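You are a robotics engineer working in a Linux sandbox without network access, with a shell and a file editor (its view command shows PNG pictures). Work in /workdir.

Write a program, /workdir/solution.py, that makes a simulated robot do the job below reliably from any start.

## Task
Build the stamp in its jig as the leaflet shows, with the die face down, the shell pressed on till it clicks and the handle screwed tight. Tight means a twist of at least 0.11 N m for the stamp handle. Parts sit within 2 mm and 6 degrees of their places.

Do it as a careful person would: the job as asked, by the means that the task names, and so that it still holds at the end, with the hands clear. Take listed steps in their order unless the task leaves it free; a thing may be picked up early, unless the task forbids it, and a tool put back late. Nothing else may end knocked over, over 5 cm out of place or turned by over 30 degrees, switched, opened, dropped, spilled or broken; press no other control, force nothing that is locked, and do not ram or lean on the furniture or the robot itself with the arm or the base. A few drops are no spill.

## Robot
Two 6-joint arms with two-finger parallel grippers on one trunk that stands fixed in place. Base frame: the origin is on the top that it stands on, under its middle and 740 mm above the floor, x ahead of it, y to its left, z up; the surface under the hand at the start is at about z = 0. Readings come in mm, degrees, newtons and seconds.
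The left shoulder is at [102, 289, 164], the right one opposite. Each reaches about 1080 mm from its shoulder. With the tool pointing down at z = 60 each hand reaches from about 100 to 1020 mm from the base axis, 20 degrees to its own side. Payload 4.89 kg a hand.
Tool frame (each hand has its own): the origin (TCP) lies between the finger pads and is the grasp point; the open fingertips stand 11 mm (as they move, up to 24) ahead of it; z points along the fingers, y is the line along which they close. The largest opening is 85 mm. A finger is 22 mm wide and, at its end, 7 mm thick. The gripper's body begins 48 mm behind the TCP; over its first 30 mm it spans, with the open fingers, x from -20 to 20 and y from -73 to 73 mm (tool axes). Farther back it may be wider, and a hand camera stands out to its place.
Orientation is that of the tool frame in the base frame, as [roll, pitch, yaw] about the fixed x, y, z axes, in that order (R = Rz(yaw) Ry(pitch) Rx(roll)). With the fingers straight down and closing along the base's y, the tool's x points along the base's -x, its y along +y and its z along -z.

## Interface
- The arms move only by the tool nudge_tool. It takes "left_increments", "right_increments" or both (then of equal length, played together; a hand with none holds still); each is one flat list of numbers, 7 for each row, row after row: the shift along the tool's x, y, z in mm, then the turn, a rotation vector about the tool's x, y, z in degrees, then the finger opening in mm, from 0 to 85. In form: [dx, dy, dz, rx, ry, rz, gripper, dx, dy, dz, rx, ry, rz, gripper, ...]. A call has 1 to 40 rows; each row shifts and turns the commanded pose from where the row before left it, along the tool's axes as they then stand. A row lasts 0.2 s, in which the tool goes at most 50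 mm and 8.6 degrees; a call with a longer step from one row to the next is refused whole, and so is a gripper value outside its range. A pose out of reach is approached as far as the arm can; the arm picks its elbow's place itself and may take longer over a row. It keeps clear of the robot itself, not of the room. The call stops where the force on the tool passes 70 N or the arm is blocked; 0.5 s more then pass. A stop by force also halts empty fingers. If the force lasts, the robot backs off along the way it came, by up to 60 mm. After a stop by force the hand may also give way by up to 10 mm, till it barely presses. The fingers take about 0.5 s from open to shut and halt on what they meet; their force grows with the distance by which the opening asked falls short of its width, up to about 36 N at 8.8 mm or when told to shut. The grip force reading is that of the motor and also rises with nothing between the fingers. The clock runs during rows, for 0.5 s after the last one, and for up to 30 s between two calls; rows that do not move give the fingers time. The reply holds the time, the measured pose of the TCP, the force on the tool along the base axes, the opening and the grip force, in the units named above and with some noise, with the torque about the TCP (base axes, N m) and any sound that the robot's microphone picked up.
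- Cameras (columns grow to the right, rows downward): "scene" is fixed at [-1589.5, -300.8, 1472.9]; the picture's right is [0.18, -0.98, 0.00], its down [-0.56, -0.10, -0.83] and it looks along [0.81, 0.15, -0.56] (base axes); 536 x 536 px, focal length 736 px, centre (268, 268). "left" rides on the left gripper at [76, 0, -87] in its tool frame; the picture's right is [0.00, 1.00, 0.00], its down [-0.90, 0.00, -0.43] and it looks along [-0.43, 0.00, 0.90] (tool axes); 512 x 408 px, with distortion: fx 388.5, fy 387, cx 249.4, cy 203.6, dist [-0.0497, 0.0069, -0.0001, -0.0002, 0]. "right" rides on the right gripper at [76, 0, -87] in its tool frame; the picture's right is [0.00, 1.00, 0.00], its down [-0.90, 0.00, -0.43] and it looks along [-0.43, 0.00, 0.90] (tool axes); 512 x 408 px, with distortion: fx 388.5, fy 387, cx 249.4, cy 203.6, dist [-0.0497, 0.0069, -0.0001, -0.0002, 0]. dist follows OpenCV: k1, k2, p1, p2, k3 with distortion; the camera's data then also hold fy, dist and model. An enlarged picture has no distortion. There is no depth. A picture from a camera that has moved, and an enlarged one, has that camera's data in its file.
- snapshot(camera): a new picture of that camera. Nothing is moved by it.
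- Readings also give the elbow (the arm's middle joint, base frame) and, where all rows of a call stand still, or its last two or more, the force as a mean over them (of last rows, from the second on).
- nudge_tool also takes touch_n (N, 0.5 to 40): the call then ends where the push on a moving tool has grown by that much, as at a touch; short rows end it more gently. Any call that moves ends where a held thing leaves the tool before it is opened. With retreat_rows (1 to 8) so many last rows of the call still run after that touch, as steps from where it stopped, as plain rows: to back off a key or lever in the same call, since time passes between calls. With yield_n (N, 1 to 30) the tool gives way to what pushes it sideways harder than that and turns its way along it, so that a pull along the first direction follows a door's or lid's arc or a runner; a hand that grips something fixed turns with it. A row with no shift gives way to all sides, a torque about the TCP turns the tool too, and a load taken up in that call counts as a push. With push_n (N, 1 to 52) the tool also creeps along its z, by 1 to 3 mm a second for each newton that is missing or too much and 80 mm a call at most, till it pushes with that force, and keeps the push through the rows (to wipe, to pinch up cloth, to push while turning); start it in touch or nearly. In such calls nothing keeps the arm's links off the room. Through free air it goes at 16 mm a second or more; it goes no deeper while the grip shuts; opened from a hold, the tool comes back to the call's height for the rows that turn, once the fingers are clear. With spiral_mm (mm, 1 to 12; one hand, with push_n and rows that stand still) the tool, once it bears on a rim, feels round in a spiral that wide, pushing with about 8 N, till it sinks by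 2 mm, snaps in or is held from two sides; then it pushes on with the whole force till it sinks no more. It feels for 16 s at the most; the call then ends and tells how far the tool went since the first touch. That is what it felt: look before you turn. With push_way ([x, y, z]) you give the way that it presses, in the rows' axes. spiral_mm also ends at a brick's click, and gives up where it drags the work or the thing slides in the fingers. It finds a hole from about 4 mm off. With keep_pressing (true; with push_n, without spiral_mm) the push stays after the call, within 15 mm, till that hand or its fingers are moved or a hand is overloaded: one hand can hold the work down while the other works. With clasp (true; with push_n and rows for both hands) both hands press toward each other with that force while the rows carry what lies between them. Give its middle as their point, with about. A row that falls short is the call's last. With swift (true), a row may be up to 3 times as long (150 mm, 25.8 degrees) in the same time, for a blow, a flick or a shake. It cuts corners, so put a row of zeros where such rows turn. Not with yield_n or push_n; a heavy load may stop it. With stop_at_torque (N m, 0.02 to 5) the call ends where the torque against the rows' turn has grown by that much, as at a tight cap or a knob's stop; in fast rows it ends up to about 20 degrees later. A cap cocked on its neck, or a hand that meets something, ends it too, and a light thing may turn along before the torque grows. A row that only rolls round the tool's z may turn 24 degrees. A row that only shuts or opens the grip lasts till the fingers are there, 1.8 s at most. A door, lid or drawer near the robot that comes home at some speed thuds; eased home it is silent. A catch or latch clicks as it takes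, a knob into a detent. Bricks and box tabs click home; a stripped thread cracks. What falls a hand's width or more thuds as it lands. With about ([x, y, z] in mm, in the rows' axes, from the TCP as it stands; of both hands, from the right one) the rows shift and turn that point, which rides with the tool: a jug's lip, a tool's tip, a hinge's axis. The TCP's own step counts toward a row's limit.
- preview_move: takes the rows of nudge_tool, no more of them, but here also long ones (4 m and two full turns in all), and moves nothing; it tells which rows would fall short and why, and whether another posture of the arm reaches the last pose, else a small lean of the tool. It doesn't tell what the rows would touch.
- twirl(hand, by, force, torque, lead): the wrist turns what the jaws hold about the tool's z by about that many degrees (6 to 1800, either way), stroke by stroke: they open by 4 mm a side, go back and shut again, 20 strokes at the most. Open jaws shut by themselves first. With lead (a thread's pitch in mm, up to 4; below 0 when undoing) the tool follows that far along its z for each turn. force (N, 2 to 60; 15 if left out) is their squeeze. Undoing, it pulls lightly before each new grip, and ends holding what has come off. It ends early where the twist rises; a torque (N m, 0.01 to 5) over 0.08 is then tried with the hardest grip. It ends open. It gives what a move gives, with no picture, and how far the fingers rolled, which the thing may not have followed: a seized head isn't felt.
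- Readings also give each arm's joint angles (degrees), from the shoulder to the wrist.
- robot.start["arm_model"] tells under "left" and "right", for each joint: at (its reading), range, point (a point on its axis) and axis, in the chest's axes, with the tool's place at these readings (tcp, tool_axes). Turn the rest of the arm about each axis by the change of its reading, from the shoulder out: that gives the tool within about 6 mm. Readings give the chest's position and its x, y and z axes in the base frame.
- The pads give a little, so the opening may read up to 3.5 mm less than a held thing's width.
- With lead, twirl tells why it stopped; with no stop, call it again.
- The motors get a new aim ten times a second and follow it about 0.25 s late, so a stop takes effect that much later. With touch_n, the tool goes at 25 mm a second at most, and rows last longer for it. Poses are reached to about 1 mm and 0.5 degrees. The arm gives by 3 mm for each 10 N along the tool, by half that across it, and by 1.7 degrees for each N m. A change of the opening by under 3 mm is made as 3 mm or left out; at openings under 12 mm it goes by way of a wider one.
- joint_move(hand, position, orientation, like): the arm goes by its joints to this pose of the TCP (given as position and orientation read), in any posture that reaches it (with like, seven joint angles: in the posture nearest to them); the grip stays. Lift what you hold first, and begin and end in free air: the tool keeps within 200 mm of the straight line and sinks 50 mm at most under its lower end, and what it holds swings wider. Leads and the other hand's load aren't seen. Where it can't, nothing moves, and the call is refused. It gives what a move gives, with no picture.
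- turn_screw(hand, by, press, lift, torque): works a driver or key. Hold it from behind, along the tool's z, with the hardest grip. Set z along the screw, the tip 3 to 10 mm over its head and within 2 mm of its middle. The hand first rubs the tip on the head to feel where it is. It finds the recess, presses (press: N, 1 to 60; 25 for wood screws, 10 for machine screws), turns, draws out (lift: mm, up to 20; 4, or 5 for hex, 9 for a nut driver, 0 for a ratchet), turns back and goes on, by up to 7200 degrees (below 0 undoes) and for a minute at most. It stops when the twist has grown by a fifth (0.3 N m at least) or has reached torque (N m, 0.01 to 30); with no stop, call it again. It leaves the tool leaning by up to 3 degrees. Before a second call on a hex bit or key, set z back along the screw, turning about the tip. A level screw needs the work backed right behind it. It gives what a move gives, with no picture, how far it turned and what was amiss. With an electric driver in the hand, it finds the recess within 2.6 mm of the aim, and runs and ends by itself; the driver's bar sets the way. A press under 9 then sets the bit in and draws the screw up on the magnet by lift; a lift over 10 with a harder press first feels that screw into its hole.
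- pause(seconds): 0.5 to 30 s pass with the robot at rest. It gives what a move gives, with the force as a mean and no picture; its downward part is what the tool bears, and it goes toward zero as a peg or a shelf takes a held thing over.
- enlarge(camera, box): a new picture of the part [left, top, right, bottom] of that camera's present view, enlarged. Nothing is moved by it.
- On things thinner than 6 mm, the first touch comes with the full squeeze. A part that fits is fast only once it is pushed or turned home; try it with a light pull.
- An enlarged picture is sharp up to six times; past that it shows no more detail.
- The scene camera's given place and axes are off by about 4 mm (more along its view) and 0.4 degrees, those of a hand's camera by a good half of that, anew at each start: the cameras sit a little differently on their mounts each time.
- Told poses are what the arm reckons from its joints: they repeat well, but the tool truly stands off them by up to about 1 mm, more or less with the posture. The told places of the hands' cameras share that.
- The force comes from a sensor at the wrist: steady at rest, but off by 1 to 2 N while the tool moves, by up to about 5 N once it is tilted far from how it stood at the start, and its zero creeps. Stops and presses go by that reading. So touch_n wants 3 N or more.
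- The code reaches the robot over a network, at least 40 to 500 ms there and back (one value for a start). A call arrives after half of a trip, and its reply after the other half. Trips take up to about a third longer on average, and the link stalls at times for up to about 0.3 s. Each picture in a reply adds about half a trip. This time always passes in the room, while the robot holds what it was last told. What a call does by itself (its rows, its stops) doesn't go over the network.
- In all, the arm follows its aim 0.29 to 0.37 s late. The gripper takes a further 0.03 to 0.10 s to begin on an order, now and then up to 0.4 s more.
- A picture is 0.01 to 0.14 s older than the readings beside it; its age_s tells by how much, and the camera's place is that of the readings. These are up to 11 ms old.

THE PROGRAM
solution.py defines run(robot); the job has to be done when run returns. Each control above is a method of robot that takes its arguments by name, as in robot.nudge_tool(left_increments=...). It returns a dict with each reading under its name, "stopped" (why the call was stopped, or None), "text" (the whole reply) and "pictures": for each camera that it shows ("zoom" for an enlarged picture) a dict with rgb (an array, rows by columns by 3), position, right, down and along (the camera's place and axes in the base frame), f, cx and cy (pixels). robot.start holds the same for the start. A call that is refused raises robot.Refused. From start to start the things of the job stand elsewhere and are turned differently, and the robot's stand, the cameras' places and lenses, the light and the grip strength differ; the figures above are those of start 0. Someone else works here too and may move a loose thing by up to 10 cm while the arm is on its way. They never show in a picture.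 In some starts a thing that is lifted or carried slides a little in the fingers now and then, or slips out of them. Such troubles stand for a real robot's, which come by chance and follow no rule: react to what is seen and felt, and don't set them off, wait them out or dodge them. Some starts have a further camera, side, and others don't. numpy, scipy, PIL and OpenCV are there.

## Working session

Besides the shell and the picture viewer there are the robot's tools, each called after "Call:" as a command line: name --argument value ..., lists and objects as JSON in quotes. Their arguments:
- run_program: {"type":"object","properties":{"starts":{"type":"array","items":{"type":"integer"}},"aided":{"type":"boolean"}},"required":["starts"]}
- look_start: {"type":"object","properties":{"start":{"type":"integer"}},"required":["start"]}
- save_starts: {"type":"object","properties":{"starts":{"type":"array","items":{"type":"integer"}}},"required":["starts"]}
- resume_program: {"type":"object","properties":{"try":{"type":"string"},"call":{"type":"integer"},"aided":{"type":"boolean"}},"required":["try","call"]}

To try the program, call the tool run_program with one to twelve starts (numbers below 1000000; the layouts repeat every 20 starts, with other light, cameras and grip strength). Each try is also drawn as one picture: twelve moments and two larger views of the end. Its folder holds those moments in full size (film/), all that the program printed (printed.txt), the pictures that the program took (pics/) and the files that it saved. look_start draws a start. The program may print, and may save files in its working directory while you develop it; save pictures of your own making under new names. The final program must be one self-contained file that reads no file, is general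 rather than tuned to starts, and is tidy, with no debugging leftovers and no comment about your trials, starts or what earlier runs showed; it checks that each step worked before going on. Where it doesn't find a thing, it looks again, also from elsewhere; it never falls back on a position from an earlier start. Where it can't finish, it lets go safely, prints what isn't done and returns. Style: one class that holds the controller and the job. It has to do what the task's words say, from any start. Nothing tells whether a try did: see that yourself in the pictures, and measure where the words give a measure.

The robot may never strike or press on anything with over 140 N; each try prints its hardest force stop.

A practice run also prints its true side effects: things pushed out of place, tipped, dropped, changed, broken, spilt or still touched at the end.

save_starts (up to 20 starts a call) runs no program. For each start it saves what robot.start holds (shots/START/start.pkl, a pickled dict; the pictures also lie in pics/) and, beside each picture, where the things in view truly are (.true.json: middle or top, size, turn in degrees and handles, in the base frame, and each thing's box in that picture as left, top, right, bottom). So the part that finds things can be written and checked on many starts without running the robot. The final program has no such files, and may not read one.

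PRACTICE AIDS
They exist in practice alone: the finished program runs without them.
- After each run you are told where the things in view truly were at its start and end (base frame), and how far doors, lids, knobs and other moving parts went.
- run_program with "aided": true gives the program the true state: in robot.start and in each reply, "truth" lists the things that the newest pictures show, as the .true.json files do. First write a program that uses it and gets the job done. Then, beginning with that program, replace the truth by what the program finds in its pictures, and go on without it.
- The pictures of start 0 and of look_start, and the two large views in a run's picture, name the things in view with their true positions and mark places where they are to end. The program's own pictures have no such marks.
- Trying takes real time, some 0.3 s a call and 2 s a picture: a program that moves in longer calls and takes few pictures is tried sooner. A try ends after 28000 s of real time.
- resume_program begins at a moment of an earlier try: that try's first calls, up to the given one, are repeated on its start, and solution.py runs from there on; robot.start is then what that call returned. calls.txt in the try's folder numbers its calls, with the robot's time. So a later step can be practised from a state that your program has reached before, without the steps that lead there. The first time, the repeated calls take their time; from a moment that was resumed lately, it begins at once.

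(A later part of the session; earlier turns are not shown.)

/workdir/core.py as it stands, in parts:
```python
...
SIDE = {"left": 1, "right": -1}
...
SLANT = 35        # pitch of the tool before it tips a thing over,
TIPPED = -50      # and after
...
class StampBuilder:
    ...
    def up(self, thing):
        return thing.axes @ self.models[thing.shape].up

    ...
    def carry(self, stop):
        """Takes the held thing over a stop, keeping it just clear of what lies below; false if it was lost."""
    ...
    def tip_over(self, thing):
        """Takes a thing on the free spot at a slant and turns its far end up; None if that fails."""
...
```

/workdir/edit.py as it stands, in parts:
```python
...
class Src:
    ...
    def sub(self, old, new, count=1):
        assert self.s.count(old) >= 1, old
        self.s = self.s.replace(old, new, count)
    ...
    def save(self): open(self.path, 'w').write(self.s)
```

```bash
cd /workdir; sed -n 330,620p core.py
```

```text
            cv2.fillConvexPoly(mask, cv2.convexHull(np.int32(self.project(view, solid) * 16)), 1, shift=4)
        return mask

    def hidden(self, view, screens=()):
        """Where the picture's border, the fingers or further solids are in the way."""
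        (place, axes), y, z = view["tool"], view["opening"] / 2, self.tip(view["opening"])
        finger = (self.block((-12, 12), (y - 1, y + 9), (z + 1, z - 38)),
                  np.r_[self.block((-14, 14), (y + 2, y + 13), [z - 14]), self.block((-20, 20), (y, y + 36), (z - 42, z - 55))])
        mask = self.cover(view, [s * (1, side, 1) @ axes.T + place for s in finger for side in (1, -1)] + list(screens))
        mask[[0, -1]] = mask[:, [0, -1]] = 1
        return mask

    def outline(self, view, shape, place, axes):
        """Points on a model's silhouette and lines: in space, in the picture, their normals, which is which."""
        model = self.models[shape]
        solids = [solid @ axes.T + place for solid in model.solids]
        hulls = [s[cv2.convexHull(np.float32(self.project(view, s)), returnPoints=False)[:, 0]] for s in solids]
        lines = [np.r_[hull, hull[:1]] for hull in hulls] + [line @ axes.T + place for line in model.lines]
        starts, ways = np.vstack([line[:-1] for line in lines]), np.vstack([np.diff(line, axis=0) for line in lines])
        lengths = np.linalg.norm(ways, axis=1)
        ends = np.cumsum(lengths)
        marks = np.arange(0.5, ends[-1], 2)
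        index = np.searchsorted(ends, marks)
        points = starts[index] + ways[index] * (1 - (ends[index] - marks) / lengths[index])[:, None]
        pixels = self.project(view, points)
        along = self.project(view, points + 0.01 * ways[index]) - pixels
        normals = along[:, ::-1] * (1, -1) / (np.linalg.norm(along, axis=1, keepdims=True) + 1e-9)
        rim = index < sum(map(len, hulls))
        outer = ~rim | (self.sample(self.cover(view, solids), [pixels + 2 * normals])[0] < 0.5)
        return points[outer], pixels[outer], normals[outer], rim[outer]

    def agreement(self, view, thing, screens, twists, blur):
        """For each small twist of a model, how much of its outline lies on edges; and how much is in sight."""
        image = view["likeness"] * 3 if "likeness" in view else self.cue(view, self.models[thing.shape].cue)
        marks = self.outline(view, thing.shape, thing.place, thing.axes)
        seen = self.sample(self.hidden(view, screens), [marks[1]])[0] == 0
        if seen.sum() < 12:
            return np.zeros(len(twists)), 0
        points, pixels, normals, rim = (mark[seen] for mark in marks)
        moves = np.eye(6)[:, None, :3] + np.cross(np.eye(6)[:, None, 3:], points - thing.place)
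        slopes = ((self.project(view, points + 0.001 * moves) - pixels) * normals).sum(-1) / 0.001
        offsets = np.rint(2 * twists @ slopes).astype(int)
        scale = view["f"] / np.linalg.norm(thing.place - view["position"])
        span, sigma = np.abs(offsets).max() + int(6 * scale) + 4, 2 * max(blur * scale, 0.8)
        profiles = self.sample(image, pixels[:, None] + np.arange(-span, span + 1)[:, None] / 2 * normals[:, None])
        edges = -2.5 * sigma * gaussian_filter1d(profiles, sigma, order=1)
        edges = np.where(rim[:, None], np.maximum(edges, 0), np.abs(edges))
        edges /= np.maximum(edges.max(1, keepdims=True), 1)
        return edges[np.arange(len(edges)), offsets + span].mean(1), seen.mean()

    def fit(self, views, guess, shifts, turns=(), screens=()):
        """Lays a model on the pictures' edges, within the given shifts and turns of a guess."""
        freedom = np.array([np.r_[s, 0, 0, 0] for s in shifts] + [np.r_[0, 0, 0, np.radians(t)] for t in turns])
        thing = SimpleNamespace(**vars(guess))
        for size, blur in ((1, 1), (0.35, 0.6), (0.12, 0.4), (0.05, 0.3)):
            twists = size * self.spread[:16 * 4 ** len(freedom), :len(freedom)] @ freedom
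            scores, seen = zip(*(self.agreement(view, thing, screens, twists, blur) for view in views))
            scores = np.average(scores, 0, np.add(seen, 1e-6))
            twist = np.average(twists, 0, np.exp((scores - scores.max()) / 0.005))
            thing.place, thing.axes = thing.place + twist[:3], Rotation.from_rotvec(twist[3:]).as_matrix() @ thing.axes
        thing.score, thing.seen = scores.max(), np.mean(seen)
        return thing

    def spot(self, view, shape):
        """The places on the table where a picture shows a model."""
        model = self.models[shape]
        solids = model.solids or [np.vstack(model.lines)]
        image = self.cue(view, "blue" if shape == "jig" else model.cue)
        ground = median_filter(cv2.resize(image, None, fx=1 / 12, fy=1 / 12, interpolation=cv2.INTER_AREA), 15)
        image = cv2.GaussianBlur(image - cv2.resize(ground, image.shape[::-1]), (0, 0), 1)
        image = np.clip(image, 0, 3 if shape == "frame" else 2) * (1 - self.hidden(view))
        cells = np.moveaxis(np.mgrid[-30:630:3, -480:480:3, 0:1][..., 0], 0, -1).astype(float)
        plan = self.sample(image, self.project(view, cells + np.vstack(solids)[:, 2].max() / 2 * Z))
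        above = dict(position=3000 * Z, axes=np.array([Y, X, -Z]), f=1000, cx=27, cy=27, rgb=np.zeros((55, 55)))
        yaws = range(0, {"lying handle": 360, "handle": 1}.get(shape, 180), 10)
        matches = []
        for yaw in yaws:
            inside = self.cover(above, [solid @ self.turn("z", yaw).T for solid in solids])
            around = cv2.dilate(inside, np.ones((7, 7))) - inside
            matches.append(cv2.filter2D(plan, -1, inside / inside.sum() - around / around.sum()))
        best, found = np.max(matches, 0), []
        for _ in range(4):
            cell = np.unravel_index(best.argmax(), best.shape)
            if best[cell] < 0.8:
                break
            yaw = yaws[np.argmax([match[cell] for match in matches])]
            found.append(self.fit([view], self.thing(shape, cells[cell], self.turn("z", yaw)), (7 * X, 7 * Y), [12 * Z]))
            best[np.linalg.norm(cells - cells[cell], axis=-1) < 40] = 0
        return [thing for thing in found if thing.score > model.least and thing.seen > 0.7]

    def search(self, names):
        """Looks from one place after another till two views agree on each thing, which a print can't fake."""
        self.things = {name: thing for name, thing in self.things.items() if name not in names}
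        sightings = []
        self.rise()
        self.grip(85)
        for x, y, z, pitch in SURVEY:
            missing = [name for name in names if name not in self.things]
            stop = (x, -SIDE[self.hand] * y, z, 0, pitch)
            if not missing or not self.reaches(stop):
                continue
            self.move(stop)
            view, earlier = self.view(), list(sightings)
            for name in missing:
                found = [thing for shape in SHAPES.get(name, [name]) for thing in self.spot(view, shape)]
                sightings += found
                for thing in sorted(found, key=lambda thing: thing.score):
                    if any(old.shape == thing.shape and np.linalg.norm(old.place - thing.place) < 7 for old in earlier):
                        self.things[name] = thing
        self.move((320, 0, 300, 0, 0))

    def find(self, name, near):
        """Where a part is: as remembered, or else near where something went wrong, or else anywhere."""
        thing = self.things.pop(name, None)
        if near is not None:
            thing = self.locate(name, near)
        for hand in (self.hand, OTHER[self.hand]):
            if thing is None:
                self.use(hand)
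                self.search(self.todo)
                thing = self.things.pop(name, None)
                if thing is None:
                    thing = self.locate(name, self.site(0))
                elif near is not None:
                    thing = self.locate(name, thing.place) or thing
        if thing is None:
            raise RuntimeError(f"the {name} is nowhere to be seen")
        return thing

    def calibrate(self):
        """Sees the jig from four sides, which gives its place and the error of the camera's mount."""
        for _ in range(3):
            if "jig" not in self.things:
                self.search(["jig"])
            if "jig" not in self.things:
                continue
            place, axes, error = self.things["jig"].place.copy(), self.things["jig"].axes, np.zeros(3)
            self.grip(85)
            views = []
            for yaw in (90, 0, -90, -180):
                self.move((*place[:2], 100, SIDE[self.hand] * yaw, 0))
                views.append(self.view(place, 72))
            system = np.vstack([np.c_[X, Y, -view["tool"][1]] for view in views])
            for shifts in ((10 * X, 10 * Y), (4 * X, 4 * Y, 6 * Z), (2 * X, 2 * Y)):
                fits = [self.fit([dict(view, position=view["position"] + view["tool"][1] @ error)],
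                                 self.thing("jig", place, axes), shifts, [2 * Z]) for view in views]
                measured = np.concatenate([fit.place for fit in fits])
                solution = np.linalg.lstsq(system, measured, rcond=None)[0]
                place[:2], error = solution[:2], error + solution[2:]
                axes = Rotation.from_matrix([fit.axes for fit in fits]).mean().as_matrix()
            if np.abs(system @ solution - measured).max() < 1 and np.mean([fit.score for fit in fits]) > 0.5:
                self.cameras[self.hand]["position"] += error
                self.jigs[self.hand] = np.r_[place[:2], self.heading(axes)]
                self.things.update({name: self.thing(name, place, axes) for name in ("jig", "walls")})
                return
            del self.things["jig"]
        raise RuntimeError("the jig could not be made out")

    def likeness(self, view, shape):
        """How much each pixel looks like a part, from 0 to 1; a half where that can't be told."""
        def taken(colour):
            solids = [solid for thing in self.things.values() if self.models[thing.shape].cue == colour
                      for solid in self.solids(thing)]
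            return cv2.dilate(self.cover(view, solids), np.ones((5, 5)))

        cues = [self.cue(view, name) for name in ("red", "black", "blue")]
        red, dark, blue = (cv2.GaussianBlur(cue - np.median(cue), (0, 0), 1) for cue in cues)
        if shape == "frame":
            image = np.clip(np.minimum((dark - 2) / 1.5, 2 - red), 0, 1)
        elif shape == "die":
            image = np.clip(np.min([(blue + 1.5 * dark - 3.8) / 1.2, blue - 0.8, 2 - red], 0), 0, 1)
            image *= 1 - taken("black") * np.clip(dark - 2.8, 0, 0.6)
            printed = cv2.dilate(red, np.ones((7, 7))) > 0.6
            image = np.where(printed, cv2.morphologyEx(image, cv2.MORPH_CLOSE, np.ones((21, 21))), image)
        else:
            image = np.clip(red / 2, 0, 1) * (1 - taken("red") / 2)
        return np.where(self.hidden(view) > 0, np.float32(0.5), image)

    def enclose(self, views, shape, centre):
        """The pose near a centre in which a model's silhouettes hold most of the likeness."""
        def blurred(size):
            return [np.pad(cv2.blur(view["likeness"], (size, size))[1:-1, 1:-1], 1, constant_values=0.2) - 0.5 for view in views]

        cells = np.moveaxis(np.mgrid[-110:110:4, -110:110:4, 4:72:4], 0, -1).reshape(55, -1, 3) + np.r_[centre[:2], 0]
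        fill = [self.sample(image, self.project(view, cells)) for view, image in zip(views, blurred(15))]
        clear = np.linalg.norm((cells[..., None, :] - STANDS)[..., :2], axis=-1).min(-1) > 85
        chances = (np.exp(12 * np.mean(fill, 0, float)) * clear).ravel()
        places = self.dice.choice(cells.reshape(-1, 3), 4000, p=chances / chances.sum())
        turns = Rotation.random(4000, self.dice)
        (points, normals), images = self.skin(shape), blurred(3)
        for size in np.geomspace(7, 1, 10):
            count, back = int(130 + 300 / size), np.swapaxes(turns.as_matrix(), 1, 2)
            spots, faces = (points[:count] - points.mean(0)) @ back + places[:, None], normals[:count] @ back
            scores = 0.05 * np.minimum(spots[..., 2].min(1), 0)
            for view, image in zip(views, images):
                rays = view["position"] - places
                shown = np.abs(np.einsum("npk,nk->np", faces, rays / np.linalg.norm(rays, axis=1)[:, None]))
                scores += (shown * self.sample(image, self.project(view, spots))).mean(1)
            parents = np.repeat(np.argsort(-scores)[:50], 12)
            steps = self.dice.normal(0, size, (600, 6)) * np.tile(np.linspace(0, 1, 12), 50)[:, None]
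            places, turns = places[parents] + steps[:, :3], Rotation.from_rotvec(steps[:, 3:] / 18) * turns[parents]
        return self.thing(shape, places[0] - turns[0].apply(points.mean(0)), turns[0].as_matrix())

    def facing(self, view, thing):
        """1 if the face that a view shows of a part is the one that its pose says, -1 if not, else 0."""
        model, ray = self.models[thing.shape], view["position"] - thing.place
        slope = thing.axes[:, 2] @ ray / np.linalg.norm(ray)
        if not model.badge or abs(slope) < 0.4:
            return 0
        height = np.vstack(model.solids)[:, 2].max() * (slope > 0)
        pixels = self.project(view, self.block(range(-8, 9), range(-4, 5), [height]) @ thing.axes.T + thing.place)
        if self.sample(self.hidden(view), [pixels]).any():
            return 0
        image = self.cue(view, model.badge[0])
        shown = self.sample(image, [pixels]).mean() - np.median(image) > 0.45
        return 1 if shown == (slope * model.badge[1] > 0) else -1

    def locate(self, name, centre):
        """Finds a part near a centre in whatever pose it has fallen; None if it isn't there."""
        self.rise()
        self.opening[self.hand] = 85
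        views = []
        for yaw in (-115, -60, 0, 60, 115):
            stop = (*centre[:2] + 60 * self.attitude(yaw)[:2, 0], 130, yaw, 0)
            if self.reaches(stop) and self.move(stop):
                views.append(self.view())
        return self.pose(views, name, centre) if len(views) > 2 else None

    def pose(self, views, name, centre):
        views = [dict(view, likeness=self.likeness(view, name)) for view in views]
        found = self.enclose(views, name, centre)
        over = found.axes * (1, -1, -1)
        guesses = [found, self.thing(name, found.place + (found.axes - over) @ self.skin(name)[0].mean(0), over)]
        for size in (1, 0.6):
            guesses = [self.fit(views, guess, 4 * size * np.eye(3), 9 * size * np.eye(3)) for guess in guesses]
        thing = max(guesses, key=lambda guess: guess.score + guess.axes[2, 2] / 25
                    + np.mean([self.facing(view, guess) for view in views]) / 2)
        if thing.score < 0.35:
            return None
        return self.stood(name, thing) if self.ready(thing) else thing

    # Handling

    def site(self, z, turn=0):
        """The stop over the stamp's middle, with the tool turned so far from its long side."""
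        x, y, yaw = self.jigs[self.hand] + self.slack
        return np.array([x, y, z, self.fold(yaw + turn), 0])

    def free_spot(self):
        """A stop on the bare table, with room across it for the hand to lean."""
        side = SIDE[self.hand]
        spots = self.block(np.arange(140, 380, 20), np.arange(-240, 241, 20), [0])
        room = np.min([self.gaps(spots + y * Y).min(0) + abs(y) / 4 for y in range(-120, 121, 40)], 0)
        costs = np.linalg.norm(spots - (200, -80 * side, 0), axis=1) - 20 * np.minimum(room, 58)
        spots = spots[np.argsort(costs)[:12], :2]
        ways = ((HUB, -90 * side, 0), (30, -90 * side, 0), (30, 90 * side, SLANT), (50, 90 * side, TIPPED))
        spot = next((spot for spot in spots if self.reaches(*((*spot, *way) for way in ways))), spots[0])
        return np.r_[spot, 0, 90 * side, 0]

    def under_fingers(self, place, yaw, width, spare):
        across = np.outer((1, -1), width / 2 + np.linspace(0, spare / 2 + 8, 5)).ravel()
        return self.block(np.linspace(-11, 11, 5), across, [0]) @ self.turn("z", yaw).T + place

    def proper_grips(self, thing):
        """The grips on an upright part with which it goes into the jig."""
        for (rank, (turn, width, tips)), spare in product(enumerate(PARTS[thing.shape].grips), (16, 8)):
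            yaw = self.heading(thing.axes) + turn
            room = self.gaps(self.under_fingers(thing.place, yaw, width, spare)).min()
            if room > 1:
                yield thing.place + tips * Z, yaw, width, spare, rank - 3 * min(room, 5)

    def rough_grips(self, thing):
        """The grips on a part that lies anyhow; the more of it comes between the pads, the better."""
        points, up = self.skin(thing.shape)[0] @ thing.axes.T + thing.place, self.up(thing)
        ways = thing.axes.T[:2] if abs(up[2]) > 0.7 else [np.cross(Z, up)]
        for way, offset, spare in product(ways, (0, -8, 8, -16, 16), (16, 8)):
            yaw = np.degrees(np.arctan2(-way[0], way[1]))
            axes = self.turn("z", yaw)
            across = points @ axes[:, 1]
            widest = np.mean([points[side > side.max() - 3].mean(0) for side in (across, -across)], 0)
            place = widest * (1, 1, 0) + offset * axes[:, 0]
            _, y, z = ((points - place) @ axes)[np.abs((points - place) @ axes[:, 0]) < 11].T
            if len(y) < 50:
                continue
            place += (y.min() + y.max()) / 2 * axes[:, 1]
            faces = z[y < y.min() + 3], z[y > y.max() - 3]
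            floor = self.floor(self.under_fingers(place, yaw, np.ptp(y), spare), 1).max()
            tips = max(floor + 1.5, min(face.min() for face in faces) + 1, min(face.max() for face in faces) - 17)
            area = min(np.sum(face > tips) for face in faces)
            if area > 10:
                yield place + tips * Z, yaw, np.ptp(y), spare, abs(offset) / 8 + 8 * abs(way[2]) - 4 * np.log(area)
```

```bash
cd /workdir; sed -n 620,920p core.py; cat dev.py drop2.py edit.py lg.sh
```

```text
                yield place + tips * Z, yaw, np.ptp(y), spare, abs(offset) / 8 + 8 * abs(way[2]) - 4 * np.log(area)

    def grips(self, thing, about=None):
        """The ways to take a thing from above, the best first; with about, those near that yaw."""
        proper = list(self.proper_grips(thing)) if self.ready(thing) else []
        found = [SimpleNamespace(place=place, yaw=turned, width=width, opening=width + spare, proper=bool(proper),
                                 cost=cost - spare / 4 + abs(turned) / 120)
                 for place, yaw, width, spare, cost in proper or self.rough_grips(thing)
                 for turned in self.fold(yaw) + np.array([0, -180, 180])
                 if abs(turned) < 200 and (about is None or abs(turned - about) < 45)]
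        return sorted(found, key=lambda grip: grip.cost)

    def choose_grip(self, thing):
        """The best grip that an arm reaches; changes arms where the present one can't."""
        grips = self.grips(thing)[:16]
        if not grips:
            return None
        far = "right" if thing.place[1] > 0 else "left"
        for hand, swing in ((self.hand, self.swing[OTHER[self.hand]]), (OTHER[self.hand], 90), (far, -30), (far, 120)):
            self.use(hand, swing)
            self.move(self.site(HUB, 90))
            for grip in grips:
                low = grip.place[2] + self.tip(grip.width)
                if self.reaches(*((*grip.place[:2], z, grip.yaw, 0) for z in (HUB, low))):
                    return grip
        raise RuntimeError(f"the {thing.shape} is out of reach")

    def look_at(self, thing, yaw):
        """Measures a thing on the table from just above it; None if it is no longer there."""
        middle = self.middle(thing)
        self.opening[self.hand] = 85
        self.move((*middle[:2], HUB, yaw, 0), (*middle[:2], 80 + middle[2], yaw, 0))
        thing = self.fit([self.view(middle, 55)], thing, (10 * X, 10 * Y), [15 * Z])
        return thing if thing.score > 0.65 else None

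    def holding(self):
        return self.opening[self.hand] + 3 < self.read("grip_width") < self.held.width + 2

    def seize(self, thing, grip, stop):
        """Comes down along the fingers to a stop, shuts them on a thing and notes where it sits in them."""
        way = 35 * self.attitude(*stop[3:])[:, 2]
        self.opening[self.hand] = min(grip.opening, 85)
        if not (self.move(stop - np.r_[way, 0, 0]) and self.shift(stop[:3] - self.here()[:3], 4, touch_n=6)):
            return False
        self.grip(grip.width - 10)
        place, axes = self.tool()
        self.held = self.thing(thing.shape, (thing.place - place) @ axes * (1, 0, 1), axes.T @ thing.axes)
        self.held.width, self.held.proper, self.held.origin = grip.width, grip.proper, self.here()
        if not self.holding():
            self.release()
        return self.held is not None

    def release(self):
        """Opens the fingers, and tells how the thing lay in them."""
        (place, axes), held = self.tool(), self.held
        self.grip(held.width + 18)
        self.held, self.left_at = None, place
        return self.thing(held.shape, place + axes @ held.place, axes @ held.axes)

    def pick(self, thing):
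        """Takes a thing from above."""
        grip = self.choose_grip(thing)
        if grip and (self.ready(thing) or thing.shape == "lying handle"):
            thing = self.look_at(thing, grip.yaw)
            grip = thing and next(iter(self.grips(thing, grip.yaw)), None)
        elif grip:
            self.move((*grip.place[:2], HUB, grip.yaw, 0))
        return bool(grip) and self.seize(thing, grip, np.r_[grip.place + self.tip(grip.width) * Z, grip.yaw, 0])

    def hang(self, stop):
        """How far the held thing and the fingertips reach below the tool's origin at a stop."""
        points = np.r_[self.corners(self.held), self.block((-11, 11), [0], [self.tip(self.held.width)])]
        return -(points @ self.attitude(*stop[3:])[2]).min()

    def carry(self, stop):
        """Takes the held thing over a stop, keeping it just clear of what lies below; false if it was lost."""
        start = self.here()
        span = np.abs(stop - start)
        stops = np.linspace(start, stop, int(max(np.hypot(*span[:2]) / 24, np.hypot(*span[3:]) / 7)) + 2)
        unseen = STUD if set(self.todo[1:]) - set(self.things) else 6
        floor = maximum_filter1d(np.maximum(self.floor(stops, 50), unseen), 3)
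        stops[:, 2] = floor + 8 + [self.hang(point) for point in stops]
        stops[:2, 2] = np.maximum(stops[:2, 2], start[2] + 8)
        if self.to_height(stops[0, 2], 10) and self.move(*stops[1:]) and self.holding():
            return True
        if self.holding():
            self.rise(self.held.origin[2] + STUD + 8)
            self.move(np.r_[self.held.origin[:2], self.here()[2], self.held.origin[3:]])
            self.set_down()
        else:
            self.release()
            self.left_at[:2] -= (self.left_at - start[:3])[:2] * min(0.5, 40 / (np.hypot(*span[:2]) + 1))
        return False

    def set_down(self):
        """Lowers the held thing till it is borne, and lets go."""
        low = self.hang(self.here())
        for _ in range(2):
            if self.here()[2] > low + 3:
                self.to_height(low - 4, 2, touch_n=4)
        return self.release()

    def tip_over(self, thing):
        """Takes a thing on the free spot at a slant and turns its far end up; None if that fails."""
        yaw = 90 * SIDE[self.hand]
        self.rise()
        if thing.shape == "lying handle":
            thing = self.look_at(self.thing(thing.shape, thing.place * (1, 1, 0), thing.axes), yaw)
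        grip = thing and next(iter(self.grips(thing, yaw)), None)
        if not grip:
            return None
        pads = np.r_[grip.place[:2], max(grip.place[2] + 8, 13.5)]
        stop = np.r_[pads - (self.tip(grip.width) - 7) * self.attitude(grip.yaw, SLANT)[:, 2], grip.yaw, SLANT]
        self.move((*stop[:2], HUB, *stop[3:]))
        if not (self.seize(thing, grip, stop) and self.carry(np.r_[pads, yaw, TIPPED])):
            return None
        thing = self.set_down()
        self.grip(grip.width + 30)
        self.shift(-45 * self.tool()[1][:, 2])
        self.move((*self.here()[:2], HUB + 15, yaw, TIPPED + 15), (*pads[:2], HUB + 15, yaw / 2, 0))
        return thing

    def put_right(self, name):
        """Lays the held part on a free spot, and tips it there unless its top is up."""
        stop = self.free_spot()
        if (self.attitude(stop[3]) @ self.up(self.held))[1] * SIDE[self.hand] > 0:
            stop[3] *= -1
        thing = self.set_down() if self.carry(stop) else None
        if thing and self.up(thing)[2] < 0.7:
            thing = self.tip_over(thing)
        if thing and self.up(thing)[2] > 0.7:
            self.things[name] = self.stood(name, thing)

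    # The job

    def probe(self, name):
        """Feels with both fingertips how much higher a part stands in the jig than it should."""
        part = PARTS[name]
        level = part.top + self.tip(part.feel)
        self.opening[self.hand] = part.feel
        self.move(self.site(level + max(STUD + 8 - part.top, 12), 90))
        self.to_height(level - 3, 2, touch_n=5)
        return self.here()[2] - level

    def seated(self, name):
        """Checks by sight and by touch that a part lies in its place."""
        self.rise(95)
        self.opening[self.hand] = 85
        self.move(self.site(100, 90))
        x, y, yaw = self.jigs[self.hand]
        thing = self.thing(name, (x, y, PARTS[name].seat), self.turn("z", yaw))
        if name != "die":
            walls = self.mirrored(self.block((29.4, 36.4), (0, 26.5), (12, 18)), self.block((13, 30), (19.4, 26.5), (12, 18)))
            seen = self.fit([self.view(self.middle(thing))], thing, (5 * X, 5 * Y), [8 * Z],
                            [wall @ thing.axes.T + (x, y, 0) for wall in walls])
            slack = np.r_[seen.place[:2] - (x, y), self.fold(self.heading(seen.axes) - yaw)]
            if seen.score < 0.5 or np.linalg.norm(slack[:2]) > 2 or abs(slack[2]) > 3:
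                return False
            if name != "felt":
                self.slack = slack
        excess = self.probe(name)
        if 1.5 < excess < 10:
            self.shift(-3 * Z, 1)
            excess = self.probe(name)
        if abs(excess) > 1.5:
            return False
        self.things[name] = thing
        return name != "shell" or self.click(name)

    def click(self, name):
        """With the fingertips on a part, presses harder step by step till the shell is heard to snap."""
        idle, level = self.read("contact_force")[2], self.here()[2]
        while self.heard.rfind("snap") <= self.heard.rfind("pop"):
            if self.read("contact_force")[2] - idle > 45 or self.here()[2] < level - 5:
                raise RuntimeError("the shell did not click")
            self.shift(-2 * Z, 1)
        self.rise(level + 15)
        if abs(self.probe(name)) > 1.5:
            raise RuntimeError(f"the {name} does not sit at its height")
        return True

    def roll(self, step, count, **options):
        """Turns the held handle about the stud, following the thread."""
        place, axes = self.tool()
        about = (self.site(place[2])[:3] - place) @ axes
        rows = [[0, 0, PITCH * step / 360, 0, 0, step]] * count + [[0] * 6] * 3
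        return self.play(rows, about=about.tolist(), **options)

    def twist(self):
        return np.mean([self.call("pause", seconds=0.5)[f"{self.hand}_ft_torque"][2] for _ in range(5)])

    def tighten(self):
        """Takes the handle and turns it in small steps till the wrist feels the twist; false if it turns freely."""
        idle = self.twist()
        self.grip(20)
        for step in range(24):
            self.roll(2, 1)
            twist = self.twist() - idle
            if twist > TWIST or step > 2 and twist < 0.04:
                break
        return twist > TWIST

    def screw(self):
        """Turns the held handle home in half turns, and tightens it."""
        start = np.r_[self.site(self.here()[2])[:3], 90, 0]
        for _ in range(16):
            self.shift(-1.5 * Z)
            free = self.roll(6, round((self.here()[3] + 90) / 6), stop_at_torque=0.08)
            start[2] -= PITCH * (start[3] - self.here()[3]) / 360
            self.grip(46)
            self.move(start)
            self.settle(start)
            if not free and self.tighten():
                self.release()
                self.rise(start[2] + 30)
                self.probe("handle")
                return self.click("handle")
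            self.grip(20)
            if not self.holding():
                break
        raise RuntimeError("the handle did not screw down tight")

    def insert(self, name):
        """Lowers the held part into its place and keeps hold of it; where it jams, it is put back."""
        stop, origin = self.site(0, 0 if abs(self.held.axes[0, 0]) > 0.7 else 90), self.held.origin
        if name == "handle":
            stop[3] = 90
        elif abs(stop[3]) > 80 and stop[3] * origin[3] < 0:
            stop[3] += np.copysign(180, origin[3])
        stop[:2] -= (self.attitude(stop[3]) @ self.held.place)[:2]
        if name in ("die", "felt"):
            goal, spare = COLLAR + 0.7 + self.tip(self.held.width), 1.5
        else:
            goal, spare = origin[2] + PARTS[name].seat - 2, 10 if name == "handle" else 7
        if not self.carry(stop):
            return
        stop[2] = self.here()[2]
        if self.settle(stop):
            self.to_height(goal, 2, touch_n=5)
        if not self.holding():
            self.release()
        elif self.here()[2] > goal + spare and self.carry(origin):
            self.set_down()

    def install(self, name):
        """Works on a part, as it is found to lie, till it is in its place."""
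        near = None
        for _ in range(TRIES):
            thing = self.find(name, near)
            self.left_at = self.middle(thing)
            picked = self.pick(thing)
            if picked and self.held.proper:
                self.insert(name)
            elif picked:
                self.put_right(name)
            if self.held and name == "handle":
                return self.screw()
            if self.held:
                self.release()
            if name != "handle" and np.hypot(*(self.left_at - self.site(0)[:3])[:2]) < 45 and self.seated(name):
                return
            near = self.left_at if name not in self.things and (picked or near is None) else None
        raise RuntimeError(f"the {name} would not go into its place")

    def build(self):
        try:
            for hand in SIDE:
                self.move((*self.here(hand)[:2], 400, 0, 0), hand=hand)
            self.use("right")
            while self.todo:
                self.install(self.todo[0])
                del self.todo[0]
            print("The stamp is built.")
        except (RuntimeError, self.robot.Refused) as trouble:
            print(f"Not done: {', '.join(self.todo)} ({trouble}).")
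            if self.held:
                self.set_down()
        self.rise(200)


def run(robot):
    StampBuilder(robot).build()


# ---------------- development wrapper ----------------
def _dev():
    import time, functools, pickle
    S = StampBuilder; log = open('log.txt', 'w', buffering=1); depth = [0]; truth = {}; count = [0]
    def short(v):
        if isinstance(v, SimpleNamespace):
            d = dict(vars(v))
            if 'axes' in d:
                A = d.pop('axes'); d['yaw'] = S.heading(A)
                if A[2, 2] < 0.9999: d['tilt'] = float(round(np.degrees(np.arccos(A[2, 2]))))
            return '<' + ' '.join(f'{k}={short(x)}' for k, x in d.items() if k != 'seen') + '>'
        if isinstance(v, dict): return 'view' if 'rgb' in v else str(v)
        if isinstance(v, (list, tuple, np.ndarray)): return '[' + ','.join(short(x) for x in v) + ']'
        if isinstance(v, (float, np.floating)): return (f'{v:.2f}' if abs(v) < 3 else f'{v:.1f}').rstrip('0').rstrip('.')
        return str(v)
    def say(*a): print('  ' * depth[0] + ' '.join(map(str, a)), file=log)
    def tr(name):
        for k, t in truth.items():
            if name.split()[-1] in k and ('stamp' in k or 'felt' in k): return f"true {short(t['centre'])} y{t['yaw']} t{t['tilt']}"
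        return ''
    def wrap(name):
        f = getattr(S, name)
        @functools.wraps(f)
        def g(self, *a, **k):
            say(f'{name}({",".join(short(x) for x in a)}) t={self.state["time"]} #{count[0]}'); depth[0] += 1
            try: r = f(self, *a, **k)
            finally: depth[0] -= 1
            if name == 'carry' and r and 'handle' in self.held.shape and truth: self.robot.snapshot(camera=self.hand); say('HELD', tr('handle'))
            say(f'<{name} -> {short(r)} @{short(self.here())} w={self.read("grip_width")}', tr(a[0]) if name in ('locate', 'seated', 'put_right') else '', f'T={self.read("ft_torque")[2]} F={self.read("contact_force")}' if name == 'roll' else '')
            return r
        setattr(S, name, g)
    for n in 'install pick insert seated probe click search calibrate swing_to carry set_down screw roll settle look_at choose_grip seize locate put_right tip_over free_spot tamp'.split():
        if hasattr(S, n): wrap(n)
    def draw(self, view, r, screens=()):
        im = view['rgb'][..., ::-1].copy(); hid = self.hidden(view, screens)
        for u in self.outline(view, r.shape, r.place, r.axes)[1] if r else []:
            ok = self.sample(hid, [[u]])[0, 0] == 0
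            cv2.circle(im, tuple(int(c) for c in u * 16), 16 if 'dist' not in view else 6, (0, 255, 0) if ok else (255, 0, 255), -1, cv2.LINE_AA, 4)
        cv2.putText(im, f'{count[0]} {r and r.shape} {getattr(r, "score", 0):.2f}', (3, im.shape[0] - 6), 0, .6, (0, 255, 255), 2)
        return im
    fit0 = S.fit
    def fit(self, views, guess, *a, **k):
        r = fit0(self, views, guess, *a, **k); view = views[0]; shape = guess.shape
        if len(views) > 1:
            if a[0][0][0] < 3: say('pose', short(r))
            return r
        if 'dist' not in view and shape != 'jig' or 'dist' in view and r.score > self.models[shape].least:
            say('spot' if 'dist' in view else 'fit', short(r), 'from', short(guess.place), tr(shape), f'#{count[0]}')
        if 'dist' not in view and shape != 'jig':
            cv2.imwrite(f'fit{count[0]:03d}.jpg', draw(self, view, r, a[2] if len(a) > 2 else ()))
        return r
    S.fit = fit
    pose0 = S.pose
    def pose(self, views, name, centre):
        r = pose0(self, views, name, centre)
        pickle.dump([dict(name=name, views=views, truth=dict(truth), things=dict(self.things), centre=centre, jig=self.jigs[self.hand])], open(f'loc{count[0]:03d}.pkl', 'wb'))
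        cv2.imwrite(f'loc{count[0]:03d}.jpg', np.hstack([draw(self, v, r) for v in (views[0], views[-2])]))
        return r
    S.pose = pose
    class Link:
        def __init__(s, robot): s.r = robot; s.start = robot.start; s.Refused = robot.Refused
        def __getattr__(s, k):
            f = getattr(s.r, k)
            def g(**a):
                r = f(**a); count[0] += 1
                for t in r.get('truth', []): truth[t['name']] = t
                h = 'left' if 'left_increments' in a or a.get('hand') == 'left' else 'right'
                if k != 'preview_move' and (r.get('stopped') or r.get('heard') or 'reach' in r['text']):
                    say('!', k, f'#{count[0]}', str(r.get('stopped'))[:110], r.get('heard') or '', r.get(h + '_position'), 'F', r.get(h + '_contact_force'), 'w', r.get(h + '_grip_width'), 'SHORT ' + r['text'][r['text'].find('reach') - 80:][:200].replace('\n', ' ') if 'reach' in r['text'] else '')
                return r
            return g
    def run(robot):
        t0 = time.process_time(); b = S(Link(robot))
        if 'experiment' in globals(): experiment(b, truth, say)
        try: b.build()
        finally: say('cpu', time.process_time() - t0, b.jigs)
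    return run
run = _dev()


# ---------------- development experiment: the fingers are opened on purpose during some carries ----------------
def experiment(b, truth, say):
    rng = np.random.default_rng(int(b.robot.start['pictures']['left']['rgb'].sum()) % 100003 + SEED)
    left = dict(DROPS); S = StampBuilder
    insert0, play0 = b.insert, b.play
    armed = [None]
    def insert(name):
        if left.get(name, 0) > 0:
            left[name] -= 1; armed[0] = rng.choice([rng.uniform(0, 15), rng.uniform(10, 50), rng.uniform(30, 95)])
        return insert0(name)
    def play(rows, hand=None, **o):
        if armed[0] is None or not b.held or len(rows) < 5 or o or np.abs(np.array(rows)[:, :2]).sum() < 25: return play0(rows, hand, **o)
        togo = np.cumsum(np.linalg.norm(np.array(rows)[::-1, :2], axis=1))[::-1]
        k = int(np.argmax(togo <= armed[0])); k = max(k - 1, 0)
        R = np.array(rows)
        if armed[0] < 15: R[max(k - 1, 0), :2] += rng.normal(0, 2.5, 2); R[max(k - 1, 0), 5] *= 0.5
        say('DROP', b.held.shape, 'at', round(armed[0]), 'row', k, 'of', len(rows)); armed[0] = None
        flat = [float(v) for i, r in enumerate(R[:40]) for v in (*r, b.opening[b.hand] if i < k else b.held.width + 8)]
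        b.call('nudge_tool', **{f'{b.hand}_increments': flat})
        return False
    b.insert, b.play = insert, play
import re
class Src:
    def __init__(self, path='core.py'): self.path = path; self.s = open(path).read()
    def sub(self, old, new, count=1):
        assert self.s.count(old) >= 1, old
        self.s = self.s.replace(old, new, count)
    def span(self, name):
        m = re.search(r'(    @staticmethod\n)?    def %s\(.*?(?=\n\n    (?:def |@static|# )|\n\n\ndef )' % name, self.s, re.S)
        assert m, name
        return m
    def method(self, name, new):
        m = self.span(name); s = self.s
        self.s = s[:m.start()] + new.strip('\n') + s[m.end():] if new else s[:m.start()] + s[m.end() + 2:]
    def after(self, name, new):
        m = self.span(name); s = self.s
        self.s = s[:m.end()] + '\n\n' + new.strip('\n') + s[m.end():]
    def save(self): open(self.path, 'w').write(self.s)
#!/bin/bash
# compact log: lg.sh RUN
grep -vE "swing_to|^ *(spot|search|<search|roll|<roll|settle|<settle|look_at|<look_at -> <|choose_grip|<choose_grip|seize\(|probe\(|<pick|<insert|set_down|<install|free_spot|<free_spot|carry\(|<carry -> True|<seize -> True|seated\(|insert\(|click|calibrate|<calibrate|fit |put_right\()|changed by as much|torque grew" $1/log.txt | sed -e 's/^ *//' -e 's/shape=//g' -e 's/place=//g' -e 's/nudge_tool //' -e 's/ @\[[^]]*\] w=[0-9.]*//' -e 's/ t=[0-9.]*//' | cut -c1-${2:-150}
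```

```bash
cd /workdir; ls runs | tail -14; ./lg.sh runs/026_start7 170 | tail -60 | head -44; ls runs/026_start7 | head -80 | tr '\n' ' '
```

```text
024_start9
025_start8
026_start0
026_start1
026_start10
026_start11
026_start13
026_start14
026_start15
026_start16
026_start18
026_start19
026_start3
026_start7
pose <shell [199.8,123.7,24.6] score=0.68 yaw=-1.37 tilt=150>
pose <shell [200.1,132.1,10.9] score=0.63 yaw=178.6 tilt=31>
<locate -> <shell [199.8,123.7,24.6] score=0.68 yaw=-1.37 tilt=150> true [200,131,13] y-1.0 t149 
pick(<shell [199.8,123.7,24.6] score=0.68 yaw=-1.37 tilt=150>) #600
<set_down -> <shell [199.6,76.3,24.7] yaw=-0.14 tilt=150>  
tip_over(<shell [199.6,76.3,24.7] yaw=-0.14 tilt=150>) #611
<set_down -> <shell [199,87.7,19] yaw=179.4 tilt=65>  
<tip_over -> <shell [199,87.7,19] yaw=179.4 tilt=65>  
<put_right -> None true [198,147,13] y1.0 t149 
locate(shell,[199,80.6,31.2]) #623
pose <shell [198.5,153.9,24.3] score=0.68 yaw=-179.3 tilt=149>
pose <shell [199,145.7,9.4] score=0.65 yaw=0.56 tilt=31>
<locate -> <shell [198.5,153.9,24.3] score=0.68 yaw=-179.3 tilt=149> true [198,147,13] y1.0 t149 
pick(<shell [198.5,153.9,24.3] score=0.68 yaw=-179.3 tilt=149>) #638
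<set_down -> <shell [201.2,76.6,24.4] yaw=-0.03 tilt=149>  
tip_over(<shell [201.2,76.6,24.4] yaw=-0.03 tilt=149>) #649
<set_down -> <shell [200.5,89.3,18.7] yaw=179.1 tilt=64>  
<tip_over -> <shell [200.5,89.3,18.7] yaw=179.1 tilt=64>  
<put_right -> None true [199,127,13] y-177.0 t149 
locate(shell,[200.4,80.6,31]) #661
pose <shell [199.2,120,24.6] score=0.69 yaw=-177 tilt=150>
pose <shell [198.7,128.4,10.8] score=0.64 yaw=2.94 tilt=31>
<locate -> <shell [199.2,120,24.6] score=0.69 yaw=-177 tilt=150> true [199,127,13] y-177.0 t149 
pick(<shell [199.2,120,24.6] score=0.69 yaw=-177 tilt=150>) #676
<set_down -> <shell [200,76.1,24.6] yaw=179.9 tilt=150>  
tip_over(<shell [200,76.1,24.6] yaw=179.9 tilt=150>) #687
<set_down -> <shell [200,89.2,18.5] yaw=0.13 tilt=64>  
<tip_over -> <shell [200,89.2,18.5] yaw=0.13 tilt=64>  
<put_right -> None true [199,149,13] y180.0 t149 
locate(shell,[200,80,29.7]) #699
pose <shell [199.6,155.8,24.2] score=0.68 yaw=-179.9 tilt=149>
pose <shell [200.2,147.6,9.3] score=0.65 yaw=0.01 tilt=31>
<locate -> <shell [199.6,155.8,24.2] score=0.68 yaw=-179.9 tilt=149> true [199,149,13] y180.0 t149 
pick(<shell [199.6,155.8,24.2] score=0.68 yaw=-179.9 tilt=149>) #714
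<set_down -> <shell [199.3,76.3,28] yaw=-0.33 tilt=149>  
tip_over(<shell [199.3,76.3,28] yaw=-0.33 tilt=149>) #725
<set_down -> <shell [199.4,88.6,19.3] yaw=179.4 tilt=65>  
<tip_over -> <shell [199.4,88.6,19.3] yaw=179.4 tilt=65>  
<put_right -> None true [200,150,13] y-1.0 t149 
locate(shell,[199.3,80.6,31]) #737
pose <shell [199.8,157.3,24.4] score=0.67 yaw=179.3 tilt=149>
pose <shell [200.2,149,9.5] score=0.66 yaw=-0.79 tilt=31>
<locate -> <shell [199.8,157.3,24.4] score=0.67 yaw=179.3 tilt=149> true [200,150,13] y-1.0 t149 
pick(<shell [199.8,157.3,24.4] score=0.67 yaw=179.3 tilt=149>) #752
calls.txt film film.png fit045.jpg fit054.jpg fit100.jpg fit109.jpg fit141.jpg fit152.jpg fit159.jpg fit183.jpg fit225.jpg fit316.jpg fit332.jpg fit341.jpg fit373.jpg fit382.jpg fit402.jpg fit412.jpg fit419.jpg fit429.jpg fit461.jpg fit470.jpg loc070.jpg loc070.pkl loc096.jpg loc096.pkl loc125.jpg loc125.pkl loc179.jpg loc179.pkl loc209.jpg loc209.pkl loc251.jpg loc251.pkl loc289.jpg loc289.pkl loc357.jpg loc357.pkl loc398.jpg loc398.pkl loc445.jpg loc445.pkl loc486.jpg loc486.pkl loc524.jpg loc524.pkl loc562.jpg loc562.pkl loc600.jpg loc600.pkl loc638.jpg loc638.pkl loc676.jpg loc676.pkl loc714.jpg loc714.pkl loc752.jpg loc752.pkl loc790.jpg loc790.pkl log.txt pics printed.txt solution.py 
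```

```bash
cd /workdir; grep -h "<locate -> <shell" runs/02[0-6]_*/log.txt | sed -e 's/.*true //' | awk '{print $3}' | sort | uniq -c; grep -h "<locate -> <shell" runs/02[0-6]_*/log.txt | grep -E " t(8|9|10)[0-9]" | cut -c1-200 | head; grep -h "HELD" runs/026*/log.txt | sed 's/^ *//' | head -40
```

```text
HELD true [200,63,28] y-32.0 t82
HELD true [200,91,43] y-80.0 t1
HELD true [200,65,33] y170.0 t103
HELD true [199,94,37] y-139.0 t3
HELD true [341,0,83] y6.0 t0
HELD true [200,66,28] y-20.0 t85
HELD true [200,93,42] y-78.0 t1
HELD true [201,65,27] y-2.0 t87
HELD true [199,93,41] y-49.0 t2
HELD true [290,-50,83] y19.0 t1
HELD true [201,50,17] y-31.0 t83
HELD true [200,64,27] y-23.0 t86
HELD true [201,93,43] y-78.0 t0
HELD true [201,65,28] y-156.0 t86
HELD true [201,95,41] y-102.0 t1
HELD true [201,65,27] y4.0 t86
HELD true [202,94,41] y47.0 t1
HELD true [340,1,83] y-163.0 t0
HELD true [140,-65,28] y157.0 t85
HELD true [140,-94,42] y101.0 t1
HELD true [140,-66,27] y-176.0 t86
HELD true [140,-94,42] y-134.0 t2
HELD true [240,-100,83] y-43.0 t0
HELD true [200,66,29] y-25.0 t85
HELD true [200,92,43] y-79.0 t1
HELD true [200,65,28] y-4.0 t86
HELD true [201,93,42] y-49.0 t2
HELD true [201,66,27] y-4.0 t85
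HELD true [202,93,43] y-41.0 t2
HELD true [340,0,83] y113.0 t0
HELD true [201,65,30] y-26.0 t85
HELD true [201,93,42] y-78.0 t1
HELD true [201,65,27] y-4.0 t87
HELD true [201,95,42] y-46.0 t1
HELD true [340,0,82] y123.0 t0
HELD true [140,-65,29] y156.0 t86
HELD true [139,-92,43] y102.0 t1
HELD true [140,-65,27] y178.0 t86
HELD true [140,-93,41] y140.0 t3
HELD true [240,-50,84] y-75.0 t1
```

```bash
cd /workdir; grep -n "tip_over(<shell\|pick(<shell\|locate(shell" runs/026_start7/log.txt | head -8 | cut -c1-160; sed -n 495,512p runs/026_start7/calls.txt | cut -c1-120; grep -h "^ *! " runs/026*/log.txt | sed -e 's/^ *//' -e 's/#[0-9]* //' | cut -c1-70 | sed -e 's/[0-9.-]\+/N/g' | sort | uniq -c | sort -rn | head -20
```

```text
437:  locate(shell,[361.3,134.5,65.1]) t=755.0 #429
481:  locate(shell,[301.6,98.5,62.5]) t=822.9 #470
513:  locate(shell,[200.1,81.9,30.2]) t=895.8 #509
545:  locate(shell,[199.3,80.2,30.6]) t=963.9 #547
577:  locate(shell,[200.3,80,29]) t=1037.7 #585
609:  locate(shell,[199,80.6,31.2]) t=1110.0 #623
641:  locate(shell,[200.4,80.6,31]) t=1187.4 #661
673:  locate(shell,[200,80,29.7]) t=1255.9 #699
495 864.7 s nudge_tool
496 867.2 s nudge_tool
497 869.0 s nudge_tool
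498 870.9 s nudge_tool
499 873.1 s nudge_tool
500 874.6 s nudge_tool
501 877.6 s nudge_tool
502 879.3 s nudge_tool
503 880.8 s nudge_tool
504 884.5 s nudge_tool
505 887.2 s nudge_tool
506 889.0 s nudge_tool
507 890.7 s nudge_tool
508 892.4 s nudge_tool
509 895.8 s nudge_tool
510 895.9 s preview_move
511 899.1 s nudge_tool
512 899.2 s snapshot
    173 ! nudge_tool stopped in row N (right hand): the force on the tool cha
     57 ! nudge_tool stopped in row N (right hand): the force on the tool chan
     22 ! nudge_tool stopped in row N (left hand): the force on the tool chan
     13 ! nudge_tool stopped in row N (left hand): the force on the tool chang
     10 ! nudge_tool stopped in row N (right hand): the held thing left the to
      6 ! nudge_tool stopped in row N (right hand): the held thing left the t
      5 ! nudge_tool stopped in row N (right hand): the torque grew by the am
      4 ! nudge_tool None snap [N, N, N] F [N, N, N] w N
      3 ! nudge_tool None snap [N, N, N] F [N, N, N] w N 
      2 ! nudge_tool stopped in row N (left hand): the torque grew by the amo
      1 ! nudge_tool stopped in row N (left hand): the held thing left the too
```

```bash
cd /workdir; for n in shell die felt frame handle; do echo $n; grep -h "<locate -> <shape=$n" runs/02[2-6]_*/log.txt | sed -e 's/.*true //' | awk '{t=substr($3,2); print int((t+5)/10)*10}' | sort -n | uniq -c | tr '\n' ';' | tr -s ' '; echo; done; grep -h "<locate -> <shape=shell" runs/02[0-6]_*/log.txt | grep -E " t(8|9|10)[0-9]" | cut -c1-200 | head
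```

```text
shell
 18 0; 4 10; 6 20; 4 30; 1 90; 39 150; 3 160; 6 180;
die
 30 0; 5 20; 10 30; 8 40; 2 50; 3 90; 5 180;
felt
 9 0; 10 20; 9 30; 5 40;
frame
 28 0; 14 10; 14 20;
handle
 16 90; 2 100; 1 110; 1 170;
  <locate -> <shape=shell place=[188.2,-132.2,20.8] score=0.73 yaw=174 tilt=90> @[334.4,-179,130.2,114.9,-0] w=85.1 true [202,-134,20] y84.0 t90 
```

```bash
cd /workdir; cp core.py core_026.py; python3 - <<'E'
from edit import Src
s=Src()
s.sub('''        """Takes a thing on the free spot at a slant and turns its far end up; None if that fails."""
        yaw = 90 * SIDE[self.hand]
''','''        """Takes a thing on the free spot at a slant and turns it upright, or from its back onto its side."""
        yaw, tilt = 90 * SIDE[self.hand], np.degrees(np.arccos(max(self.up(thing)[2], -1)))
        pitch = max(TIPPED, SLANT + 90 - tilt) if tilt > 125 else TIPPED
''')
s.sub("self.carry(np.r_[pads, yaw, TIPPED])","self.carry(np.r_[pads, yaw, pitch])")
s.sub("yaw, TIPPED + 15), (*pads","yaw, pitch + 15), (*pads")
s.sub('''        if thing and self.up(thing)[2] < 0.7:
            thing = self.tip_over(thing)
        if thing and self.up(thing)[2] > 0.7:
            self.things[name]''','''        for _ in range(2):
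            if thing and self.up(thing)[2] < 0.7:
                thing = self.tip_over(thing)
        if thing and name == "handle":
            self.things[name]''')
s.save()
E
(cat core.py; echo "SEED = 1; DROPS = dict(frame=2, die=2, felt=2, shell=2, handle=1)"; cat drop2.py dev.py) > solution.py
```

```text
(no output)
```

Call:
run_program --starts '[7,10,11,16,0]' --aided true

```text
start 7: the program ran to its end; ended at 1431 s after 803 calls; force stops 0; side effects: none; picture: runs/027_start7/film.png
truly, at the start (base frame, mm): stamp frame middle [293.0, -92.0, 8.0], turned -22.0 degrees; stamp die middle [313.0, 197.0, 5.0], turned -15.0 degrees; ink felt middle [437.0, 344.0, 5.0], turned 114.0 degrees; stamp shell middle [404.0, 208.0, 14.0], turned -130.0 degrees; stamp handle middle [362.0, -110.0, 14.0], turned 170.0 degrees; pack of photo paper middle [662.0, 657.0, 39.0], turned -93.0 degrees; leaflet middle [633.0, 218.0, 133.0], turned -80.0 degrees; pack of photo paper middle [660.0, 660.0, 13.0], turned -86.0 degrees
truly, at the end (base frame, mm): stamp frame middle [340.0, 100.0, 20.0], turned -90.0 degrees; stamp die middle [340.0, 100.0, 17.0], turned -91.0 degrees; ink felt middle [340.0, 99.0, 27.0], turned 89.0 degrees; stamp shell middle [340.0, 100.0, 33.0], turned -90.0 degrees; stamp handle middle [340.0, 100.0, 66.0], turned 130.0 degrees; leaflet middle [633.0, 218.0, 133.0], turned -80.0 degrees
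The stamp is built.

start 10: the program ran to its end; ended at 1465 s after 775 calls; force stops 0; side effects: none; picture: runs/027_start10/film.png
truly, at the start (base frame, mm): stamp frame middle [312.0, -225.0, 8.0], turned -56.0 degrees; stamp die middle [472.0, 160.0, 5.0], turned 12.0 degrees; ink felt middle [220.0, 219.0, 5.0], turned 6.0 degrees; stamp shell middle [221.0, -193.0, 14.0], turned 121.0 degrees; stamp handle middle [395.0, -274.0, 14.0], turned -30.0 degrees; box of label rolls middle [700.0, -650.0, 31.0], turned -97.0 degrees; leaflet middle [605.0, -134.0, 133.0], turned -85.0 degrees
truly, at the end (base frame, mm): stamp frame middle [340.0, -100.0, 20.0], turned -91.0 degrees; stamp die middle [340.0, -100.0, 17.0], turned 89.0 degrees; stamp shell middle [340.0, -100.0, 33.0], turned 89.0 degrees; stamp handle middle [340.0, -100.0, 66.0], turned 169.0 degrees; leaflet middle [605.0, -134.0, 133.0], turned -85.0 degrees
The stamp is built.

start 11: the program ran to its end; ended at 1397 s after 773 calls; force stops 0; side effects: none; picture: runs/027_start11/film.png
truly, at the start (base frame, mm): stamp die middle [414.0, 315.0, 5.0], turned -33.0 degrees; leaflet middle [503.0, -134.0, 133.0], turned -91.0 degrees; pack of photo paper middle [562.0, 557.0, 39.0], turned -93.0 degrees; pack of photo paper middle [560.0, 560.0, 13.0], turned -86.0 degrees
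truly, at the end (base frame, mm): stamp frame middle [240.0, 0.0, 20.0], turned 89.0 degrees; stamp shell middle [240.0, 0.0, 33.0], turned -91.0 degrees; stamp handle middle [240.0, 0.0, 66.0], turned 18.0 degrees; leaflet middle [503.0, -134.0, 133.0], turned -91.0 degrees
The stamp is built.

start 16: the program ran to its end; ended at 1524 s after 871 calls; force stops 0; side effects: none; picture: runs/027_start16/film.png
truly, at the start (base frame, mm): stamp frame middle [138.0, 52.0, 8.0], turned -71.0 degrees; stamp die middle [436.0, 160.0, 5.0], turned 90.0 degrees; ink felt middle [271.0, 107.0, 5.0], turned -32.0 degrees; stamp shell middle [383.0, -89.0, 14.0], turned -67.0 degrees; stamp handle middle [216.0, -166.0, 14.0], turned 96.0 degrees; leaflet middle [557.0, -138.0, 133.0], turned -98.0 degrees; pack of photo paper middle [612.0, 507.0, 39.0], turned -93.0 degrees; box of label rolls middle [650.0, -600.0, 31.0], turned -97.0 degrees
truly, at the end (base frame, mm): stamp frame middle [291.0, -50.0, 20.0], turned 90.0 degrees; stamp die middle [291.0, -50.0, 17.0], turned 90.0 degrees; stamp shell middle [291.0, -50.0, 33.0], turned -90.0 degrees; stamp handle middle [291.0, -50.0, 66.0], turned 149.0 degrees; leaflet middle [557.0, -138.0, 133.0], turned -98.0 degrees
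The stamp is built.

start 0: the program ran to its end; ended at 1075 s after 657 calls; force stops 0; side effects: none; picture: runs/027_start0/film.png
truly, at the start (base frame, mm): stamp frame middle [397.0, 38.0, 8.0], turned -32.0 degrees; stamp die middle [400.0, 161.0, 5.0], turned -108.0 degrees; ink felt middle [212.0, 164.0, 5.0], turned -149.0 degrees; stamp shell middle [213.0, -141.0, 14.0], turned -159.0 degrees; stamp handle middle [164.0, 83.0, 14.0], turned 84.0 degrees; leaflet middle [571.0, 75.0, 133.0], turned -87.0 degrees; pack of photo paper middle [612.0, 607.0, 39.0], turned -93.0 degrees; pack of photo paper middle [610.0, 610.0, 13.0], turned -86.0 degrees
truly, at the end (base frame, mm): stamp frame middle [291.0, 50.0, 20.0], turned -90.0 degrees; stamp shell middle [291.0, 50.0, 33.0], turned -90.0 degrees; stamp handle middle [164.0, 83.0, 14.0], turned 84.0 degrees; leaflet middle [571.0, 75.0, 133.0], turned -87.0 degrees
Not done: shell, handle (the shell does not sit at its height).
```

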